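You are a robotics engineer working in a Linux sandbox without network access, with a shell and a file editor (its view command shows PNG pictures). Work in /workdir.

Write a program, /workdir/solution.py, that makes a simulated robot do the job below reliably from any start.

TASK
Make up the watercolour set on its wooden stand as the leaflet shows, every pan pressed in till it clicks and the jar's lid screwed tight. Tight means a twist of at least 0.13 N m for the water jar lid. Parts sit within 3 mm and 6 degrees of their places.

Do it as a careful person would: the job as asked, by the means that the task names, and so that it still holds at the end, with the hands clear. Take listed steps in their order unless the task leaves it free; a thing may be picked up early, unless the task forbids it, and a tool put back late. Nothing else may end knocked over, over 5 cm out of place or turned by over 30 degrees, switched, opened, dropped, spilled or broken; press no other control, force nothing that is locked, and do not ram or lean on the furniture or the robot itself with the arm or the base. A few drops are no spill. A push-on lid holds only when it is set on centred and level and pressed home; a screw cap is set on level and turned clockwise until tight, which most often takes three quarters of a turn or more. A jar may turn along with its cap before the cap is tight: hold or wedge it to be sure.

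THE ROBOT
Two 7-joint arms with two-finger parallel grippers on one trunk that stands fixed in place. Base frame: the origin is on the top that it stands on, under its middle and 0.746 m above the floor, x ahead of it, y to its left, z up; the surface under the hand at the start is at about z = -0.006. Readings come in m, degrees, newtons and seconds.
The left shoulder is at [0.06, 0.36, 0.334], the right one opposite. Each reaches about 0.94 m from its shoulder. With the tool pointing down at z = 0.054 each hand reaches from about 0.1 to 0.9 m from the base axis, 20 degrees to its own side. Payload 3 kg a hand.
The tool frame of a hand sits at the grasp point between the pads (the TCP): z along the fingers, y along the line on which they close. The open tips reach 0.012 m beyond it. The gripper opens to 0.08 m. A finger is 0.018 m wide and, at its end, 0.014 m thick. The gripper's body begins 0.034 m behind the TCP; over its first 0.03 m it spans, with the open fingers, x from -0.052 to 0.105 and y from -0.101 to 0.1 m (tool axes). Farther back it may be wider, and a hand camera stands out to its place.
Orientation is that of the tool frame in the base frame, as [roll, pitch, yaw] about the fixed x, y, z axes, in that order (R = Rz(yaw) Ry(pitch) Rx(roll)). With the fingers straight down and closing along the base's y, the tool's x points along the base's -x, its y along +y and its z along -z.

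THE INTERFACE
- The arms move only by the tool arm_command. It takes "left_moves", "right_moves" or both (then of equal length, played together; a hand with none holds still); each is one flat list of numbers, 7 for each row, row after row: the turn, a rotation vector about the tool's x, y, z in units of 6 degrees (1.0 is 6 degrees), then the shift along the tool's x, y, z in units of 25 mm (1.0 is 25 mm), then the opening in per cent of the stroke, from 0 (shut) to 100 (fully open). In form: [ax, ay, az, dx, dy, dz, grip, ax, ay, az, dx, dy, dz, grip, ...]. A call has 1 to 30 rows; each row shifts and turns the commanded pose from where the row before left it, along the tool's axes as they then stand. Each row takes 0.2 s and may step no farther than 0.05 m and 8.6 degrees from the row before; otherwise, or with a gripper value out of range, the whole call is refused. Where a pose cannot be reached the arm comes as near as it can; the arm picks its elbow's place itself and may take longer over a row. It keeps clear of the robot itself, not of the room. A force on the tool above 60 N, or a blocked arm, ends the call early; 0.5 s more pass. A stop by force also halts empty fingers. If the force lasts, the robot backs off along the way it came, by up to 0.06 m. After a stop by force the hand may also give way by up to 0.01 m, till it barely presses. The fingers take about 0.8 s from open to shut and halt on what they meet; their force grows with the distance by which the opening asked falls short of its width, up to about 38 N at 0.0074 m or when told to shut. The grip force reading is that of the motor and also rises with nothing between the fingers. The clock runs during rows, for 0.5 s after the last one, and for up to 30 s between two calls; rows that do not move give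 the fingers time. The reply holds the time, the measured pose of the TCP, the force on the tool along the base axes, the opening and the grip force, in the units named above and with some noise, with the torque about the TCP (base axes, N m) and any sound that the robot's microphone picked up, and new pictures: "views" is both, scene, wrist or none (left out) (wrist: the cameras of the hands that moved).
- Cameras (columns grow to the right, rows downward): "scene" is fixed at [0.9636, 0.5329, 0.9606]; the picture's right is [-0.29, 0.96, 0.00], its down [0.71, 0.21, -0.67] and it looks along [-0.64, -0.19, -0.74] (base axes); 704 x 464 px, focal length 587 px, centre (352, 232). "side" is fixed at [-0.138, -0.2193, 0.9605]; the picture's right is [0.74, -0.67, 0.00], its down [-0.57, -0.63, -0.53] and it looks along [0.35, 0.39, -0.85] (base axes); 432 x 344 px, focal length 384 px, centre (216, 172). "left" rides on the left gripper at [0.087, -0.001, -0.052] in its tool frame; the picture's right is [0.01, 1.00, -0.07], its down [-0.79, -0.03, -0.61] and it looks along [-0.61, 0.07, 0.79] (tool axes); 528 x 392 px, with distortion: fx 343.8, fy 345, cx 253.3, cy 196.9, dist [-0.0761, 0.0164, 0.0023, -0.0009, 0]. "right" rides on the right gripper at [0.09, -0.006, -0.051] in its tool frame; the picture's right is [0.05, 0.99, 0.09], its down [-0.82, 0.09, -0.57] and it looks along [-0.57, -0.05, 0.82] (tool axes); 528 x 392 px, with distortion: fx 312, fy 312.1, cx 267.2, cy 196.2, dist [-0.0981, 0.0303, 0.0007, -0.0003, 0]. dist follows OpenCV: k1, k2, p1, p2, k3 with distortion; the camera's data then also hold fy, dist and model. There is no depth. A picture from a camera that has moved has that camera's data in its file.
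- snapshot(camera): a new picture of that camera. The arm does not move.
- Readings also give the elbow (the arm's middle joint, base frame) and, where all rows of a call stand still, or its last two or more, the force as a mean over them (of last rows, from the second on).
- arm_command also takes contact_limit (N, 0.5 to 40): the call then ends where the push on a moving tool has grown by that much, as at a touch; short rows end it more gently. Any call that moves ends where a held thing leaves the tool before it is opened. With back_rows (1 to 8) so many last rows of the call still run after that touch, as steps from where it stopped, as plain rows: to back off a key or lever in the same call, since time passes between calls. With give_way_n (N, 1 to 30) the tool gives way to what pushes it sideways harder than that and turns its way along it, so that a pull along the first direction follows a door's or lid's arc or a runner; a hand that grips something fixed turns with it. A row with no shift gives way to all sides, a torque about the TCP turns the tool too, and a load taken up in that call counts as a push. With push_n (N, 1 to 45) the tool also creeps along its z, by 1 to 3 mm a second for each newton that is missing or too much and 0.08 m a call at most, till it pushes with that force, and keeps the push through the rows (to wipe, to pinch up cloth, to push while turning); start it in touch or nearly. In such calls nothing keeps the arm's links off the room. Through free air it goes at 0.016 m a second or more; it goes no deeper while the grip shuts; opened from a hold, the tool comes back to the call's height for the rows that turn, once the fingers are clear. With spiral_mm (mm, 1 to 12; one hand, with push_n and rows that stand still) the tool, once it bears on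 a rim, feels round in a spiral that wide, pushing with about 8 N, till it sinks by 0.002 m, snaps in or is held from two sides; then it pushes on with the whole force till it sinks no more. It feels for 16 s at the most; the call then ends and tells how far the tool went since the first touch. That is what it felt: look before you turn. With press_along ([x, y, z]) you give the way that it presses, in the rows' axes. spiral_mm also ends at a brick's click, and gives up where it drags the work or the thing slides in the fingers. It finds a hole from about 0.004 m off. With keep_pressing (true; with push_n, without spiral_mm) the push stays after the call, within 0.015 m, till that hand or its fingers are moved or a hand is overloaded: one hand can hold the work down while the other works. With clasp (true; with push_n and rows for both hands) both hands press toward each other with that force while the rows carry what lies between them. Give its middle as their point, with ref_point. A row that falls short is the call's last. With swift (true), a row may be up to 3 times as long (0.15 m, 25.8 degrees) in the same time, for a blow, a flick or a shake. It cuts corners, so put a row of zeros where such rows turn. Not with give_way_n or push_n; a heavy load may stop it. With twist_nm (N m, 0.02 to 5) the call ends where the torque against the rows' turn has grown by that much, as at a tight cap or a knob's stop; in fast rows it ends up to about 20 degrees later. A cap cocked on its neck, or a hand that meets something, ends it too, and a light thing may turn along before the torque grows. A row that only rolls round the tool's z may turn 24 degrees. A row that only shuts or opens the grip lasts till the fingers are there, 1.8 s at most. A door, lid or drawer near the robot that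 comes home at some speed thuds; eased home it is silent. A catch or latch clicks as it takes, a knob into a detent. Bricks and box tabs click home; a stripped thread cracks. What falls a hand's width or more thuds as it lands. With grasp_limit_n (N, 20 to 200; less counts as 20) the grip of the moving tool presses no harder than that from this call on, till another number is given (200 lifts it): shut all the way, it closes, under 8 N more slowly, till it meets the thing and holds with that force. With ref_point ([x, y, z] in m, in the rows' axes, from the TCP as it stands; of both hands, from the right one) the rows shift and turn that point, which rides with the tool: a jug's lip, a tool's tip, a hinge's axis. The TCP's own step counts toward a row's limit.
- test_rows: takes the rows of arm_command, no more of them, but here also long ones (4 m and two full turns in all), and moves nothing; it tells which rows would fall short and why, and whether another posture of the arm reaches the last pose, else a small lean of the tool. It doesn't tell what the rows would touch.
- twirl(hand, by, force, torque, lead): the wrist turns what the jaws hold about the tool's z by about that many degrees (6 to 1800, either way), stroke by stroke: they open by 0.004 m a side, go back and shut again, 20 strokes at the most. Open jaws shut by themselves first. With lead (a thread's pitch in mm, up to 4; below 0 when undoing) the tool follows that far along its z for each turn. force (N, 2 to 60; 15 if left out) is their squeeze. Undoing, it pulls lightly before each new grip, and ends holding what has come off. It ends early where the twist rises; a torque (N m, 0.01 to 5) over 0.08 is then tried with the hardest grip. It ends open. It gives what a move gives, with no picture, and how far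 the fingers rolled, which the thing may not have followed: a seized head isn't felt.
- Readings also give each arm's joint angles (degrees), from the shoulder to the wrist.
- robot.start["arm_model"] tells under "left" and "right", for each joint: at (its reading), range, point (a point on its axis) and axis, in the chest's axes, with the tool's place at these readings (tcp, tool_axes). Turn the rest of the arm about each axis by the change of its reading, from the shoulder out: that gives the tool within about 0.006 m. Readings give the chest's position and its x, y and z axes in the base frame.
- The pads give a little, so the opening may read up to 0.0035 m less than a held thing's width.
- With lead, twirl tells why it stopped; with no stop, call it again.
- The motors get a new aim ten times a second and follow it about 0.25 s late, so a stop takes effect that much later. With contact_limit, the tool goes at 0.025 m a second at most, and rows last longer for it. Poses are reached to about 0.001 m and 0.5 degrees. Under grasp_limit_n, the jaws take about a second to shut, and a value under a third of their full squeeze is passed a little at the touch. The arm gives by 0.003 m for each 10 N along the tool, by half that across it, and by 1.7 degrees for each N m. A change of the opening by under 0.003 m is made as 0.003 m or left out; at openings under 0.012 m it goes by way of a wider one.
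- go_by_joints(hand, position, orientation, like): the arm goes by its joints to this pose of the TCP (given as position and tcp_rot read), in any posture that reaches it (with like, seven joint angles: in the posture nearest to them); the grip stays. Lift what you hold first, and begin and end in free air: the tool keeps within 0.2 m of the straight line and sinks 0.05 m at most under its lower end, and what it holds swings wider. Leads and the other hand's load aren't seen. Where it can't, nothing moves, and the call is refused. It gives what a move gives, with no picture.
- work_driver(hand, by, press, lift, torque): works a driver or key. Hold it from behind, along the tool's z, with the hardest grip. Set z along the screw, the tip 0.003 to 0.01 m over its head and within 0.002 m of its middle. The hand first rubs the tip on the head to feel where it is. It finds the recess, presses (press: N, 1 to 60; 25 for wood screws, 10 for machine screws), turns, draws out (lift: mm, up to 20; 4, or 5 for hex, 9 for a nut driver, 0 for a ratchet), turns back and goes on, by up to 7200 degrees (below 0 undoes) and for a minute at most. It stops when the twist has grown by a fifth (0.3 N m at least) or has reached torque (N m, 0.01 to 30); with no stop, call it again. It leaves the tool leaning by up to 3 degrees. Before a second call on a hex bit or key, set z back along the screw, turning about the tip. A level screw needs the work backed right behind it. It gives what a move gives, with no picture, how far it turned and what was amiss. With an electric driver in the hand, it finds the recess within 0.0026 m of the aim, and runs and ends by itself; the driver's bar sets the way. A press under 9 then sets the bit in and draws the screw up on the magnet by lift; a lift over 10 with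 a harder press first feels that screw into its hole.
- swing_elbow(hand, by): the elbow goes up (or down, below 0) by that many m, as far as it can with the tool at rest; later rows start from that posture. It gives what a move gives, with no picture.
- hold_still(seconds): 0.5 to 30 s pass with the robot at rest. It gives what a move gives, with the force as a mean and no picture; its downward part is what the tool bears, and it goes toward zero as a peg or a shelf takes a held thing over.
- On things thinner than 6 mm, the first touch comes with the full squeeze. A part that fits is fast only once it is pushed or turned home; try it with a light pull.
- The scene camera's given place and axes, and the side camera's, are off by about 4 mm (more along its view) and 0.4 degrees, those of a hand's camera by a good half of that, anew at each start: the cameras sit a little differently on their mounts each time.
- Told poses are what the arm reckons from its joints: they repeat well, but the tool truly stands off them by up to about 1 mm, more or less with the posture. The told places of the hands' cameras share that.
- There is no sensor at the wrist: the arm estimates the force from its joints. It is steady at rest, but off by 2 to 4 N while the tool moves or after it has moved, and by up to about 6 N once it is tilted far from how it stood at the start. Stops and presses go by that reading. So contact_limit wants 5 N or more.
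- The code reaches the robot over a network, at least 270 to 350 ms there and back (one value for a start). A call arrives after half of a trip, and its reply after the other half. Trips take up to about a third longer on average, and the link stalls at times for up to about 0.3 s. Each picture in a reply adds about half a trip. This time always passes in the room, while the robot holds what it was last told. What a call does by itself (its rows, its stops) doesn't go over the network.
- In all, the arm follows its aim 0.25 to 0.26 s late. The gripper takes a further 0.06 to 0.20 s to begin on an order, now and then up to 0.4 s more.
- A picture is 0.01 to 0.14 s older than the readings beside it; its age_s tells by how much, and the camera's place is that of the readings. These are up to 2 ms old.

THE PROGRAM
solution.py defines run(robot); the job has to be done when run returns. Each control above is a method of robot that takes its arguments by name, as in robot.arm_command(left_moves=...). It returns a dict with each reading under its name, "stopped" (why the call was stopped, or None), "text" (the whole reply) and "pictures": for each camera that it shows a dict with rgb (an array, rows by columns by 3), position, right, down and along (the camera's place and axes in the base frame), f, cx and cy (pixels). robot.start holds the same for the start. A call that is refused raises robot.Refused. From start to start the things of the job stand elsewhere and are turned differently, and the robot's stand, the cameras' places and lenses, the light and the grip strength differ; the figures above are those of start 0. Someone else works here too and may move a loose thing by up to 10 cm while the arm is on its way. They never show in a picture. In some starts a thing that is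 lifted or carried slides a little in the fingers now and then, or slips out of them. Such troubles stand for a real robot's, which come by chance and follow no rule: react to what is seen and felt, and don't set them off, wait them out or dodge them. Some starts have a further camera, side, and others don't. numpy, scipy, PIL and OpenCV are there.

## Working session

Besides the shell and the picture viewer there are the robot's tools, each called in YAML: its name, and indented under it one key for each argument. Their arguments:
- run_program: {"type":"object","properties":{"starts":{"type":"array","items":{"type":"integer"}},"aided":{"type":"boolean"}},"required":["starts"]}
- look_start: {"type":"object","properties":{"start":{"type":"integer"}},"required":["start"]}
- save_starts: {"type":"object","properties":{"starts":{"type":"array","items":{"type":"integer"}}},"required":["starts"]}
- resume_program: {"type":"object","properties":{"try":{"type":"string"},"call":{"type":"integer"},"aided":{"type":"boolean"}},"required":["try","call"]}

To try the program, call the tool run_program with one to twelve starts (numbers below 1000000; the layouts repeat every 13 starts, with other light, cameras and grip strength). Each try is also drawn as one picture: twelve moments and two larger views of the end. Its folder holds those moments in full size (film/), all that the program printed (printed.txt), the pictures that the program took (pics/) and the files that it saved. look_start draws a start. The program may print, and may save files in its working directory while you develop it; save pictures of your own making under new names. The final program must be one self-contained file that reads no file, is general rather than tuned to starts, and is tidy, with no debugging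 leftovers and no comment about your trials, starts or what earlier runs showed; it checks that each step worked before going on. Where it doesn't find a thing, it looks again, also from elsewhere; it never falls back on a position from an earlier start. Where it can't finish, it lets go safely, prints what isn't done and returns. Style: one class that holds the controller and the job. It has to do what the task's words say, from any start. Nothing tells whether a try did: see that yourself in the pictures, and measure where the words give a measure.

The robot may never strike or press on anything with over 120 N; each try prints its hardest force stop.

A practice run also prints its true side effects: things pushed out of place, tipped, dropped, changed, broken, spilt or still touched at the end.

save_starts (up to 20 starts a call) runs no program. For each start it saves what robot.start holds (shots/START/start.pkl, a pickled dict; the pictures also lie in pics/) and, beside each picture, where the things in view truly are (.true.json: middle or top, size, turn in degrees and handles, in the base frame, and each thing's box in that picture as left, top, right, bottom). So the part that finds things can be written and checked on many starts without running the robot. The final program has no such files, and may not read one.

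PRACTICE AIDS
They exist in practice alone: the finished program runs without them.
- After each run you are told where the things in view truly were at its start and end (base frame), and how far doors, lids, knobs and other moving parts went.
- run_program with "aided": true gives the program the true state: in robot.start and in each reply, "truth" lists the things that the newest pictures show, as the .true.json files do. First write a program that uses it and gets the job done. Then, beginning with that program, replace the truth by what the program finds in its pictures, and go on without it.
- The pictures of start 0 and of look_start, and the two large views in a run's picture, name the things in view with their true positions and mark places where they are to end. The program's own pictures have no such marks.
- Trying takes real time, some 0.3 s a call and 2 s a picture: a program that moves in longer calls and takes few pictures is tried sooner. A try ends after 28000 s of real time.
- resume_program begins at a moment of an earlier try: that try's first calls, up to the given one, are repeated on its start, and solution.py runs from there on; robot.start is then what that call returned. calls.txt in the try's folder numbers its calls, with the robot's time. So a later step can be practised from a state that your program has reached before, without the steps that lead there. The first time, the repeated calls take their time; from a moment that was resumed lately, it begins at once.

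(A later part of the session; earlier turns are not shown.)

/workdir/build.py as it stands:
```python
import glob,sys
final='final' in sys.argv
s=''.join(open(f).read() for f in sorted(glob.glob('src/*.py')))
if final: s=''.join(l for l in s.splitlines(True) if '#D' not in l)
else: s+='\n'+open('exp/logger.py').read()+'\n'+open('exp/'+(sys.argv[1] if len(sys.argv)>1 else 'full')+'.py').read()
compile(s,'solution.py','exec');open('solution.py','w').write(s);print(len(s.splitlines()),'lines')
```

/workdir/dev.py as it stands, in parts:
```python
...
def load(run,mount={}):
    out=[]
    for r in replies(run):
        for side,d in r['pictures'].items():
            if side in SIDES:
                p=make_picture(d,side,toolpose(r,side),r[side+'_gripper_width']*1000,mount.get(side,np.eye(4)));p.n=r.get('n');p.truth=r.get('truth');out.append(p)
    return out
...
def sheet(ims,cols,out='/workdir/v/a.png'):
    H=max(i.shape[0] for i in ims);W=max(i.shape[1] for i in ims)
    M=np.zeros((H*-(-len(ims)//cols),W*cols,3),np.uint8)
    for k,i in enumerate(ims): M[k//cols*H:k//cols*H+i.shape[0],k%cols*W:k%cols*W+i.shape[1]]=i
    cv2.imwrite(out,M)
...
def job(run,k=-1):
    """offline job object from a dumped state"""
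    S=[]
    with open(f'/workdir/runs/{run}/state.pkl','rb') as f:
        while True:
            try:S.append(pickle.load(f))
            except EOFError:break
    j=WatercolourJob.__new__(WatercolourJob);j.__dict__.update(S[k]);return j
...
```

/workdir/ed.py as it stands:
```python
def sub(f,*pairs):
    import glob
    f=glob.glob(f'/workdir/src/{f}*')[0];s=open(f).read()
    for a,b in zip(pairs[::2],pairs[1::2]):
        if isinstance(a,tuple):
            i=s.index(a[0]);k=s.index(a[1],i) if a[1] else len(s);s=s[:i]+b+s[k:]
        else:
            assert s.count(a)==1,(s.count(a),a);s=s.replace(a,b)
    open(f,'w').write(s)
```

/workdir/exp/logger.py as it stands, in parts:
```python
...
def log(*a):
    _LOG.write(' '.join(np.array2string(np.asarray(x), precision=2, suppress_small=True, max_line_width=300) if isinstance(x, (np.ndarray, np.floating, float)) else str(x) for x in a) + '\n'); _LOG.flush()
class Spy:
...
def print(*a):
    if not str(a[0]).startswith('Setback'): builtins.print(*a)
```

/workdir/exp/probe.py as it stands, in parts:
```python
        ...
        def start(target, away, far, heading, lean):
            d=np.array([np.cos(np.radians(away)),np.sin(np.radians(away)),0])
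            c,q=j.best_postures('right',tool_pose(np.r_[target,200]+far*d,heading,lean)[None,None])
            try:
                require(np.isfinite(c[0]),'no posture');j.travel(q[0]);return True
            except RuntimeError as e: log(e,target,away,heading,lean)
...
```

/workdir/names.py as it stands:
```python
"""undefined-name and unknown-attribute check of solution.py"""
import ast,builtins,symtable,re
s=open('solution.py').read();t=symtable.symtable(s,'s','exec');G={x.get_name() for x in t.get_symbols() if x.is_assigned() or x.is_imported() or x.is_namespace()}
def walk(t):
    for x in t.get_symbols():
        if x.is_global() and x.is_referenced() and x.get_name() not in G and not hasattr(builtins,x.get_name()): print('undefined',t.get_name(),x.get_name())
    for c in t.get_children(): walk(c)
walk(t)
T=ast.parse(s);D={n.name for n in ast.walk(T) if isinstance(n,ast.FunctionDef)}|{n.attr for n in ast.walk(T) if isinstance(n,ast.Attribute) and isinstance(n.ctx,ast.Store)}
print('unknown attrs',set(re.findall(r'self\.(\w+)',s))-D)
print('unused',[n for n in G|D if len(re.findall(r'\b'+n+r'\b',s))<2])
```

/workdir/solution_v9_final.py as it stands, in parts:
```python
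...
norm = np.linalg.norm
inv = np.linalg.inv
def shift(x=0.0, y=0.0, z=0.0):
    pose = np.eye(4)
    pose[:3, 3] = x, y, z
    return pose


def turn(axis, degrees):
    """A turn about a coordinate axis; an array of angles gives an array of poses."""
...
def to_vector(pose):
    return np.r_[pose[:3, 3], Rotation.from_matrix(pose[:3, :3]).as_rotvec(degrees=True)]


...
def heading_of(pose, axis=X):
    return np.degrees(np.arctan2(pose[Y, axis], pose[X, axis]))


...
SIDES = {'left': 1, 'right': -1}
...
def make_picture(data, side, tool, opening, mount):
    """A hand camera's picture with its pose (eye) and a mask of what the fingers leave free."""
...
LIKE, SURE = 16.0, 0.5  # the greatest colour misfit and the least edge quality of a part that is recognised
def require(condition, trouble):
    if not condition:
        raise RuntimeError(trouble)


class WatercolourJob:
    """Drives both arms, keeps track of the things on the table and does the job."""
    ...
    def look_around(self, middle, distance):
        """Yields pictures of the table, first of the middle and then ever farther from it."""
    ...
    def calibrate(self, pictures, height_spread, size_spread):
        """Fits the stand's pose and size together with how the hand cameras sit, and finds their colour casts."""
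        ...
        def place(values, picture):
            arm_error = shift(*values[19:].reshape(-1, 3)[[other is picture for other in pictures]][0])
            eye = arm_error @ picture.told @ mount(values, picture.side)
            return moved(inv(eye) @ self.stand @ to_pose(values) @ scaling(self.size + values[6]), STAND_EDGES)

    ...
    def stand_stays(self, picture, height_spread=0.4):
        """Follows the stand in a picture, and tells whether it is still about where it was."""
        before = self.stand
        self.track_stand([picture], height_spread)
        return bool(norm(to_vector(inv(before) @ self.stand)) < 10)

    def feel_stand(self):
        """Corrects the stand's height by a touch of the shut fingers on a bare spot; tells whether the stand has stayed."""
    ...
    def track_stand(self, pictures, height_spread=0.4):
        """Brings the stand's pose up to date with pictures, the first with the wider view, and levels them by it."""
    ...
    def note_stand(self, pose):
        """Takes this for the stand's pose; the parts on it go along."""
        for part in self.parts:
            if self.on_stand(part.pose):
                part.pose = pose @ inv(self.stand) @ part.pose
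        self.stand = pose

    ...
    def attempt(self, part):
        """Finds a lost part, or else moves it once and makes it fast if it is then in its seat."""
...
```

```bash
cd /workdir && cat > t23.py <<'E'
from dev import *
r='040_start250'
def pic(n,side,opening):
    f=f'runs/{r}/pics/{n}_{side}.png';d=json.load(open(f[:-3]+'json'));d['rgb']=cv2.imread(f)[...,::-1]
    q=[p for p in load('039_start241') if p.side==side][0]
    p=make_picture(d,side,shift(0,0,2000),80,np.eye(4))
    return make_picture(d,side,p.told@inv(q.told)@q.tool,opening,np.eye(4))
j=job('039_start241',0);j.parts=[];j.supports=[];j.rails=[];j.size=1.0;j.mount={s:np.eye(4) for s in SIDES}
j.stand=shift(350,-157,15.5)@turn(Z,-88)
ims=[]
for n in ('031','038'):
    p=pic(n,'right',0);print(j.stand_stays(p),j.stand[:3,3],heading_of(j.stand));ims.append(p.rgb[...,::-1].astype(np.uint8))
sheet(ims,2)
E
OMP_NUM_THREADS=1 python t23.py; cat runs/03[6-9]*/log.txt | grep -h "  stand " | awk '{q=int($2*10); c[q]++} END {for (k in c) print k/10, c[k]}' | sort -n | tr '\n' ';';  grep -h "STAND AGAIN" runs/03[0-9]*/log.txt | cut -c1-90 | tail -12
```

```text
  stand 0.984375 192 [ 0.27  1.81 -1.28 -0.15  0.1   0.13]
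True [ 351.81 -157.21   13.98] -87.86672462654974
  stand 0.10504567 196 [ 2.71  1.24  0.01 -0.09  0.11  1.57]
  STAND AGAIN 0.10504567 196 [ 2.71  1.24  0.01 -0.09  0.11  1.57]
True [ 353.15 -159.87   13.8 ] -86.29259128946457
0.1 1;0.5 2;0.6 33;0.7 163;0.8 560;0.9 1044;1 243;  STAND AGAIN 0.82 388 [  0.44 -16.18   0.03   0.     0.     0.46]
  STAND AGAIN 0.68 257 [-10.53  22.34  -0.14   0.     0.   -10.08]
  STAND AGAIN 0.68 396 [-6.59 14.18  0.25  0.    0.   -6.19]
  STAND AGAIN 0.99 371 [ 37.81 -19.43  -3.14  -0.08  -0.09   1.47]
```

```bash
cd /workdir && rm -rf src_v9 && cp -r src src_v9 && cat > e2.py <<'E'
from ed import sub
sub('50', "        self.home, self.slid = None,", "        self.stand_lost = False  # whether the stand has been missed at its place and not found again\n        self.home, self.slid = None,")
sub('60', ('    def stand_stays(', '    def feel_stand('), '''    def regain_stand(self):
        """Looks for the stand from high above, if it is lost."""
        pictures = self.look_around(self.stand[:3, 3], 340)
        while self.stand_lost:
            picture = next(pictures, None)
            require(picture, 'the stand is not to be seen')
            with suppress(RuntimeError):
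                self.track_stand([picture])

    def stand_stays(self, picture, height_spread=0.4):
        """Whether a picture shows the stand about where it was; if not, it is followed to its new place."""
        before = self.stand
        try:
            self.track_stand([picture], height_spread)
        except RuntimeError:
            self.regain_stand()
            return False
        return norm(to_vector(inv(before) @ self.stand)) < 10

''',
"""                if picture:
                    pictures = pictures * self.stand_stays(picture, 3) + [picture]
            if not pictures:
                return
            self.calibrate(pictures, 3, 0.005)
            if self.feel_stand():
                self.calibrate(pictures, 0.1, 0.001)
                return
""","""                if picture:
                    pictures = pictures + [picture] if self.stand_stays(picture, 3) else []
            if pictures:
                self.calibrate(pictures, 3, 0.005)
                if self.feel_stand():
                    self.calibrate(pictures, 0.1, 0.001)
                    return
""",
"""        eye = inv(fit.pose) @ pictures[0].eye
""","""        if fit.count > 60:
            self.stand_lost = fit.quality < SURE
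        require(not self.stand_lost, 'the stand is no longer there')
        eye = inv(fit.pose) @ pictures[0].eye
""")
sub('80', """            self.attempt(part)
""","""            self.regain_stand()
            self.attempt(part)
""",
"""                self.track_stand([picture])
                for part in group:""","""                if not self.stand_stays(picture):
                    return False
                for part in group:""",
"                for _ in range(2):\n                    if self.look_over", "                for _ in range(3):\n                    if self.look_over")
E
PYTHONPATH=. python e2.py && cat exp/full.py && cat > exp/moves.py <<'E'
import sys
def run(robot):
    """The believed pose of the stand is shifted at various moments, which is what a move of the stand looks like."""
    job = WatercolourJob(Spy(robot)); real = job.track_stand; rng = np.random.default_rng(int(robot.start['pictures']['scene']['rgb'].sum()))
    counts = {}; when = {'feel_stand': (2,), 'measure_stand': (8,), 'put': (3, 20, 33), 'inspect': (6, 19), 'look_over': (1,)}
    def track(pictures, *a):
        global scan
        f = sys._getframe(1); who = f.f_code.co_name
        if who == 'stand_stays': who = f.f_back.f_code.co_name
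        counts[who] = counts.get(who, 0) + 1; keep = scan
        if counts[who] in when.get(who, ()):
            a_ = rng.uniform(0, 6.3); d = rng.uniform(30, 95); t = rng.uniform(-15, 15)
            job.note_stand(job.stand @ shift(d * np.cos(a_), d * np.sin(a_)) @ turn(Z, t))
            log('FAKE MOVE', who, round(d), round(t))
            scan = lambda *a: []
        try: return real(pictures, *a)
        finally: scan = keep
    job.track_stand = track
    job.run()
E
python build.py moves && python names.py
```

```text
def run(robot):
    WatercolourJob(Spy(robot)).run()
1934 lines
unknown attrs set()
unused ['_SHOTS', 'resumed', '__getattr__']
```

run_program:
  starts: [250,251]

```text
start 250: the program crashed; ended at 228 s after 89 calls; force stops 0; side effects: none; picture: runs/041_start250/film.png
truly, at the start (base frame, m): wooden paint stand middle [0.35, -0.157, 0.014], turned -88.0 degrees; mixing dish middle [0.203, -0.392, 0.007], turned 9.0 degrees; mixing dish middle [0.211, -0.472, 0.007], turned 2.0 degrees; square water jar middle [0.136, -0.505, 0.021], turned -90.0 degrees; block eraser middle [0.292, -0.392, 0.006], turned 24.0 degrees; red round brush middle [0.457, -0.474, 0.018], turned -85.0 degrees; blue wash brush middle [0.377, -0.48, 0.018], turned -85.0 degrees; yellow sketching pencil middle [0.417, -0.475, 0.018], turned -85.0 degrees; white paint pan middle [0.273, 0.094, 0.012], turned -76.0 degrees; yellow paint pan middle [0.2, 0.128, 0.012], turned -76.0 degrees; grey paint pan middle [0.26, 0.143, 0.012], turned -76.0 degrees; red paint pan middle [0.248, 0.193, 0.012], turned -76.0 degrees; pink paint pan middle [0.175, 0.227, 0.012], turned -76.0 degrees; green paint pan middle [0.235, 0.242, 0.012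], turned -76.0 degrees; blue paint pan middle [0.212, 0.078, 0.012], turned -76.0 degrees; teal paint pan middle [0.333, 0.109, 0.012], turned -76.0 degrees
truly, at the end (base frame, m): wooden paint stand middle [0.35, -0.157, 0.014], turned -88.0 degrees; mixing dish middle [0.203, -0.392, 0.007], turned 9.0 degrees; mixing dish middle [0.211, -0.472, 0.007], turned 2.0 degrees; square water jar middle [0.136, -0.505, 0.021], turned -90.0 degrees; block eraser middle [0.292, -0.392, 0.006], turned 24.0 degrees; red round brush middle [0.457, -0.474, 0.018], turned -85.0 degrees; blue wash brush middle [0.377, -0.48, 0.018], turned -85.0 degrees; yellow sketching pencil middle [0.417, -0.475, 0.018], turned -85.0 degrees; white paint pan middle [0.273, 0.094, 0.012], turned -76.0 degrees; yellow paint pan middle [0.2, 0.128, 0.012], turned -76.0 degrees; grey paint pan middle [0.26, 0.143, 0.012], turned -76.0 degrees; red paint pan middle [0.248, 0.193, 0.012], turned -76.0 degrees; pink paint pan middle [0.175, 0.227, 0.012], turned -76.0 degrees; green paint pan middle [0.235, 0.242, 0.012], turned -76.0 degrees; blue paint pan middle [0.212, 0.078, 0.012], turned -76.0 degrees; teal paint pan middle [0.333, 0.109, 0.012], turned -76.0 degrees
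Stopped, because Can't get local object 'run.<locals>.track'. Not done: yellow pan, green pan, white pan, grey pan, red pan, pink pan, blue pan, teal pan, orange pan, brown pan, purple pan, black pan, pale pink eraser, white dish, white dish, light blue jar, black lid, yellow pencil, blue wash brush, red round brush.
Traceback (most recent call last):
  File "solution.py", line 1934, in run
    job.run()
    ~~~~~~~^^
  File "solution.py", line 1864, in run
    dump(self)  #D
    ~~~~^^^^^^
  File "solution.py", line 1901, in dump
    with open(name, 'ab') as fh: pickle.dump(dict({k: v for k, v in vars(j).items() if k not in ('robot', 'state')}, n=j.robot.n, state={k: v for k, v in j.state.items() if k not in ('pictures', 'text')}), fh)
                                 ~~~~~~~~~~~^^^^^^^^^^^^^^^^^^^^^^^^^^^^^^^^^^^^^^^^^^^^^^^^^^^^^^^^^^^^^^^^^^^^^^^^^^^^^^^^^^^^^^^^^^^^^^^^^^^^^^^^^^^^^^^^^^^^^^^^^^^^^^^^^^^^^^^^^^^^^^^^^^^^^^^^^^^^^^^^^^^^^
AttributeError: Can't get local object 'run.<locals>.track'

start 251: the program crashed; ended at 223 s after 87 calls; force stops 0; side effects: none; picture: runs/041_start251/film.png
truly, at the start (base frame, m): wooden paint stand middle [0.319, 0.111, 0.017], turned -89.0 degrees; mixing dish middle [0.111, -0.084, 0.01], turned -12.0 degrees; mixing dish middle [0.184, -0.178, 0.01], turned -31.0 degrees; square water jar middle [0.101, -0.161, 0.024], turned -84.0 degrees; block eraser middle [0.291, -0.146, 0.009], turned -32.0 degrees; red round brush middle [0.514, -0.224, 0.021], turned -118.0 degrees; blue wash brush middle [0.439, -0.183, 0.021], turned -118.0 degrees; yellow sketching pencil middle [0.477, -0.202, 0.021], turned -118.0 degrees; white paint pan middle [0.329, 0.349, 0.015], turned -85.0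 degrees; yellow paint pan middle [0.255, 0.399, 0.015], turned -85.0 degrees; grey paint pan middle [0.324, 0.405, 0.015], turned -85.0 degrees; red paint pan middle [0.319, 0.461, 0.015], turned -85.0 degrees; pink paint pan middle [0.245, 0.511, 0.015], turned -85.0 degrees; orange paint pan middle [0.393, 0.411, 0.015], turned -85.0 degrees; blue paint pan middle [0.261, 0.342, 0.015], turned -85.0 degrees; green paint pan middle [0.314, 0.518, 0.015], turned -85.0 degrees
truly, at the end (base frame, m): wooden paint stand middle [0.319, 0.111, 0.017], turned -89.0 degrees; mixing dish middle [0.111, -0.084, 0.01], turned -12.0 degrees; mixing dish middle [0.184, -0.178, 0.01], turned -31.0 degrees; square water jar middle [0.101, -0.161, 0.024], turned -84.0 degrees; block eraser middle [0.291, -0.146, 0.009], turned -32.0 degrees; red round brush middle [0.514, -0.224, 0.021], turned -118.0 degrees; blue wash brush middle [0.439, -0.183, 0.021], turned -118.0 degrees; yellow sketching pencil middle [0.477, -0.202, 0.021], turned -118.0 degrees; white paint pan middle [0.329, 0.349, 0.015], turned -85.0 degrees; yellow paint pan middle [0.255, 0.399, 0.015], turned -85.0 degrees; grey paint pan middle [0.324, 0.405, 0.015], turned -85.0 degrees; red paint pan middle [0.319, 0.461, 0.015], turned -85.0 degrees; pink paint pan middle [0.245, 0.511, 0.015], turned -85.0 degrees; orange paint pan middle [0.393, 0.411, 0.015], turned -85.0 degrees; blue paint pan middle [0.261, 0.342, 0.015], turned -85.0 degrees; green paint pan middle [0.314, 0.518, 0.015], turned -85.0 degrees
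Stopped, because Can't get local object 'run.<locals>.track'. Not done: yellow pan, orange pan, white pan, grey pan, red pan, pink pan, blue pan, green pan, teal pan, brown pan, purple pan, black pan, pale pink eraser, white dish, white dish, light blue jar, black lid, yellow pencil, blue wash brush, red round brush.
Traceback (most recent call last):
  File "solution.py", line 1934, in run
    job.run()
    ~~~~~~~^^
  File "solution.py", line 1864, in run
    dump(self)  #D
    ~~~~^^^^^^
  File "solution.py", line 1901, in dump
    with open(name, 'ab') as fh: pickle.dump(dict({k: v for k, v in vars(j).items() if k not in ('robot', 'state')}, n=j.robot.n, state={k: v for k, v in j.state.items() if k not in ('pictures', 'text')}), fh)
                                 ~~~~~~~~~~~^^^^^^^^^^^^^^^^^^^^^^^^^^^^^^^^^^^^^^^^^^^^^^^^^^^^^^^^^^^^^^^^^^^^^^^^^^^^^^^^^^^^^^^^^^^^^^^^^^^^^^^^^^^^^^^^^^^^^^^^^^^^^^^^^^^^^^^^^^^^^^^^^^^^^^^^^^^^^^^^^^^^^
AttributeError: Can't get local object 'run.<locals>.track'
```

```bash
cd /workdir && sed -i 's/    job.track_stand = track/    WatercolourJob.track_stand = staticmethod(track)/' exp/moves.py && python build.py moves && grep -h "FAKE\|AGAIN\|felt" runs/041*/log.txt | cut -c1-80
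```

```text
1934 lines
felt 15.4 16.04
FAKE MOVE feel_stand 34 -8
  STAND AGAIN 0.06 298 [ 2.76 -0.62 -0.03 -0.26 -0.25 -0.45]
  STAND AGAIN 0.99 408 [-20.88 -26.8   -0.13  -0.04   0.07   8.27]
felt 15.46 15.7
FAKE MOVE measure_stand 67 9
  STAND AGAIN 0.14 370 [-0.35 -0.01 -1.16 -0.39 -0.07 -0.27]
  STAND AGAIN 0.99 370 [ 28.43 -60.51   0.19  -0.01   0.09  -9.25]
felt 15.68 15.99
felt 18.4 18.57
FAKE MOVE feel_stand 62 -12
  STAND AGAIN 0.1 289 [-1.82  3.45 -0.14  0.17  0.04  0.75]
  STAND AGAIN 0.99 379 [ 38.23 -49.47  -0.02  -0.     0.04  12.45]
felt 18.38 19.17
FAKE MOVE measure_stand 85 4
  STAND AGAIN 0.11 297 [ 3.99 -1.98  0.15  0.14  0.03 -0.21]
  STAND AGAIN 0.99 376 [ 73.57 -43.35  -0.13   0.02  -0.05  -4.4 ]
felt 18.56 18.68
```

run_program:
  starts: [250,251]

```text
start 250: the program ran to its end; ended at 1591 s after 751 calls; force stops 0; side effects: none; picture: runs/042_start250/film.png
truly, at the start (base frame, m): wooden paint stand middle [0.35, -0.157, 0.014], turned -88.0 degrees; mixing dish middle [0.203, -0.392, 0.007], turned 9.0 degrees; mixing dish middle [0.211, -0.472, 0.007], turned 2.0 degrees; square water jar middle [0.136, -0.505, 0.021], turned -90.0 degrees; block eraser middle [0.292, -0.392, 0.006], turned 24.0 degrees; red round brush middle [0.457, -0.474, 0.018], turned -85.0 degrees; blue wash brush middle [0.377, -0.48, 0.018], turned -85.0 degrees; yellow sketching pencil middle [0.417, -0.475, 0.018], turned -85.0 degrees; white paint pan middle [0.273, 0.094, 0.012], turned -76.0 degrees; yellow paint pan middle [0.2, 0.128, 0.012], turned -76.0 degrees; grey paint pan middle [0.26, 0.143, 0.012], turned -76.0 degrees; red paint pan middle [0.248, 0.193, 0.012], turned -76.0 degrees; pink paint pan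 middle [0.175, 0.227, 0.012], turned -76.0 degrees; green paint pan middle [0.235, 0.242, 0.012], turned -76.0 degrees; blue paint pan middle [0.212, 0.078, 0.012], turned -76.0 degrees; teal paint pan middle [0.333, 0.109, 0.012], turned -76.0 degrees
truly, at the end (base frame, m): wooden paint stand middle [0.35, -0.156, 0.014], turned -88.0 degrees; mixing dish middle [0.35, -0.273, 0.019], turned 61.0 degrees; mixing dish middle [0.288, -0.276, 0.019], turned 72.0 degrees; square water jar middle [0.419, -0.27, 0.033], turned -88.0 degrees; block eraser middle [0.312, -0.208, 0.018], turned 92.0 degrees; red round brush middle [0.379, -0.098, 0.028], turned -88.0 degrees; blue wash brush middle [0.406, -0.097, 0.028], turned -88.0 degrees; yellow sketching pencil middle [0.431, -0.095, 0.028], turned -88.0 degrees; white paint pan middle [0.333, -0.024, 0.018], turned -87.0 degrees; yellow paint pan middle [0.334, -0.051, 0.018], turned -88.0 degrees; grey paint pan middle [0.335, -0.077, 0.018], turned -87.0 degrees; red paint pan middle [0.336, -0.104, 0.018], turned -88.0 degrees; pink paint pan middle [0.337, -0.131, 0.018], turned 92.0 degrees; green paint pan middle [0.338, -0.157, 0.018], turned -88.0 degrees; blue paint pan middle [0.276, -0.027, 0.018], turned -88.0 degrees; teal paint pan middle [0.278, -0.053, 0.018], turned -88.0 degrees
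The watercolour set is made up.

start 251: the program ran to its end; ended at 2248 s after 991 calls; force stops 0; side effects: none; picture: runs/042_start251/film.png
truly, at the start (base frame, m): wooden paint stand middle [0.319, 0.111, 0.017], turned -89.0 degrees; mixing dish middle [0.111, -0.084, 0.01], turned -12.0 degrees; mixing dish middle [0.184, -0.178, 0.01], turned -31.0 degrees; square water jar middle [0.101, -0.161, 0.024], turned -84.0 degrees; block eraser middle [0.291, -0.146, 0.009], turned -32.0 degrees; red round brush middle [0.514, -0.224, 0.021], turned -118.0 degrees; blue wash brush middle [0.439, -0.183, 0.021], turned -118.0 degrees; yellow sketching pencil middle [0.477, -0.202, 0.021], turned -118.0 degrees; white paint pan middle [0.329, 0.349, 0.015], turned -85.0 degrees; yellow paint pan middle [0.255, 0.399, 0.015], turned -85.0 degrees; grey paint pan middle [0.324, 0.405, 0.015], turned -85.0 degrees; red paint pan middle [0.319, 0.461, 0.015], turned -85.0 degrees; pink paint pan middle [0.245, 0.511, 0.015], turned -85.0 degrees; orange paint pan middle [0.393, 0.411, 0.015], turned -85.0 degrees; blue paint pan middle [0.261, 0.342, 0.015], turned -85.0 degrees; green paint pan middle [0.314, 0.518, 0.015], turned -85.0 degrees
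truly, at the end (base frame, m): wooden paint stand middle [0.321, 0.112, 0.017], turned -89.0 degrees; mixing dish middle [0.251, -0.014, 0.022], turned 11.0 degrees; mixing dish middle [0.318, -0.013, 0.022], turned -14.0 degrees; square water jar middle [0.39, -0.011, 0.037], turned -90.0 degrees; block eraser middle [0.28, 0.058, 0.021], turned -89.0 degrees; red round brush middle [0.354, 0.173, 0.032], turned -89.0 degrees; blue wash brush middle [0.382, 0.173, 0.032], turned -89.0 degrees; yellow sketching pencil middle [0.409, 0.175, 0.032], turned -89.0 degrees; white paint pan middle [0.306, 0.253, 0.021], turned -89.0 degrees; yellow paint pan middle [0.307, 0.224, 0.021], turned -89.0 degrees; grey paint pan middle [0.307, 0.196, 0.021], turned -89.0 degrees; red paint pan middle [0.308, 0.168, 0.021], turned 91.0 degrees; pink paint pan middle [0.308, 0.139, 0.021], turned 91.0 degrees; orange paint pan middle [0.308, 0.111, 0.021], turned 91.0 degrees; blue paint pan middle [0.246, 0.252, 0.021], turned -89.0 degrees; green paint pan middle [0.247, 0.223, 0.021], turned 91.0 degrees
The watercolour set is made up.
```

```bash
cd /workdir; for r in runs/042*; do echo $r "clicks $(grep -c "'snap'" $r/log.txt) drops $(grep -c 'left the tool' $r/log.txt)"; grep -h "FAKE\|AGAIN\|TROUBLE" $r/log.txt | cut -c1-46 | sed 's/STAND AGAIN \([0-9.]*\) \([0-9]*\).*/q\1/; s/TROUBLE the /!/' | tr -s ' ' | tr '\n' ';'; echo; done; python ev.py runs/042_start251 | grep "<" | cut -c1-330
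```

```text
runs/042_start250 clicks 12 drops 1
FAKE MOVE feel_stand 34 -8; q0.07; q0.99;FAKE MOVE measure_stand 67 9; q0.15; q0.99;FAKE MOVE put 56 2; q0.2;!stand is no longer there; q0.97;FAKE MOVE inspect 84 -8; q0.13;!stand is no longer there; q0.89;FAKE MOVE put 72 -14; q0.09;!stand is no longer there; q0.85;!purple pan slipped out of the grip;FAKE MOVE put 82 8; q0.17;!stand is no longer there; q0.64;FAKE MOVE look_over 89 5; q0.16; q0.69;FAKE MOVE inspect 56 1; q0.31;!stand is no longer there; q0.65;
runs/042_start251 clicks 12 drops 1
FAKE MOVE feel_stand 62 -12; q0.1; q0.99;FAKE MOVE measure_stand 85 4; q0.11; q0.99;FAKE MOVE put 59 0; q0.97;!orange pan is no longer there;FAKE MOVE inspect 95 -12; q0.18;!stand is no longer there; q0.87;!blue pan is no longer there;!teal pan is no longer there;FAKE MOVE put 35 12; q0.26;!stand is no longer there; q0.79;!arm was stopped on its way;FAKE MOVE inspect 34 -5; q0.05;!stand is no longer there; q0.76;TROUBLE no hand gets at the pale pink eraser;FAKE MOVE put 56 8; q0.17;!stand is no longer there; q0.69;FAKE MOVE look_over 44 -15; q0.09; q0.62;
 < [-3.16 1.43 0.17 0.17 -0.02 1.54]> <38.34 -49.79 -0.02 -0. 0.04 12.45]> <3 [3.62 -1.1 1.17 0.1 -0.62 -0.23]> <3.84 -42.89 0.27 0.04 -0.07 -4.41]>
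#113 268s orange pan l12 g-1.04 i5.03 i5.13 i5.13 i4.93 i4.93 i5.13 i5.03 i4.93 <-56.78 0.04 -0.07 0.06 -0.05 0.03]> <orange pan is no longer there> found[308, 56, 30] c9#152
#180 426s white pan r-12 g-1.19 i5.58 i6.18 i2.38 <.05 -2.08 -0.32 -0.24 -0.22 -0.38]> <stand is no longer there> < [92.52 19.76 0.32 0.04 0.1 12.26]>
#313 683s blue pan r-12 t10.5 <blue pan is no longer there> found[261, 342, 15] c6#333
#333 778s teal pan r0 t10.5 <teal pan is no longer there> found[399, 355, 14] c4#348
#409 958s teal pan r-12 g-1.19 <0 [6. 2.63 -0.15 -0.38 -0.16 0.66]> <stand is no longer there> i0.2 <8.54 -29.92 -0.56 -0.03 0.1 -12.3]>
#519 1177s black pan l47 g-1.19 DROP <arm was stopped on its way> found[251, 522, 16] c2#534
#534 1210s black pan l24 VIA g-1.14 i0.33 <[-0.02 1.88 0.07 -0.09 0.01 -0.23]> <stand is no longer there> <[-13.48 -31.49 0.02 0.1 0.07 4.83]>
#553 1259s black pan r0 OFF(69.4,99.4,5.3,0,0,0) g-1.19 i1.49 ok(0.2,-0.4,1.1) click18 <no hand gets at pale pink eraser> found[291, -146, 10] c12#671
#710 1668s white dish l-12 g-1.2 <-2.09 2.62 -0.02 -0.15 -0.42 0.35]> <stand is no longer there> i0. <-57.09 3.37 0.43 -0.08 0.59 -8.42]>
#747 1746s t blue jar l0 g-0.99 i0.59 ok(0.3,0.4,0.6) <9 [3.55 5.12 0.09 0.18 -0.03 1.12]> <1.34 41.65 -0.06 0.16 -0.06 14.84]>
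#771 1800s black lid l0 g-1.84 i5.51 i5.81 i5.21 i5.61 i5.21 i5.61 i5.61 i5.51 i5.71 i5.61 i5.51 i5.81 i5.61 i5.71 i5.61 i5.61 i5.71 i5.71 i5.81 i5.61 i0.01 ok(0.4,0.3,-0.6) NIP 20.4 0.06 0.36 0.02 NIP 22.8 0.02 0.37 -0.04 <TWIRL True 5.58 5.88> ok(0.1,-0.6,-4.9)
```

```bash
cd /workdir && python build.py final && python names.py && cp solution.py solution_v10_final.py; grep -n -i " log(\|dump(\|#D\|traceback\|pickle\|open(\|truth\|trial\|FAKE" solution.py; awk 'length>135' solution.py | wc -l; grep -c "^class " solution.py; tail -24 solution.py
```

```text
1845 lines
unknown attrs set()
unused ['__init__']
0
1
                    part.seated = fit.quality > SURE and norm((fit.pose - part.pose)[:2, 3]) < 2.5 and self.sits(part)
        return all(part.seated for part in parts)

    def run(self):
        try:
            self.take_stock()
            for step in sorted({part.step for part in self.parts}):
                due = [part for part in self.parts if part.step <= step]
                self.finish(due)
                for _ in range(3):
                    if self.look_over(due):
                        break
                    self.finish(due)
            print('The watercolour set is made up.')
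        except Exception as trouble:
            left = [part.name for part in self.parts if not (part.seated and part.fast)]
            print(f'Stopped, because {trouble}. Not done: {", ".join(left) or "the whole set"}.')
        with suppress(RuntimeError):
            self.recover(None)
            self.travel(PARKED)


def run(robot):
    WatercolourJob(robot).run()
```

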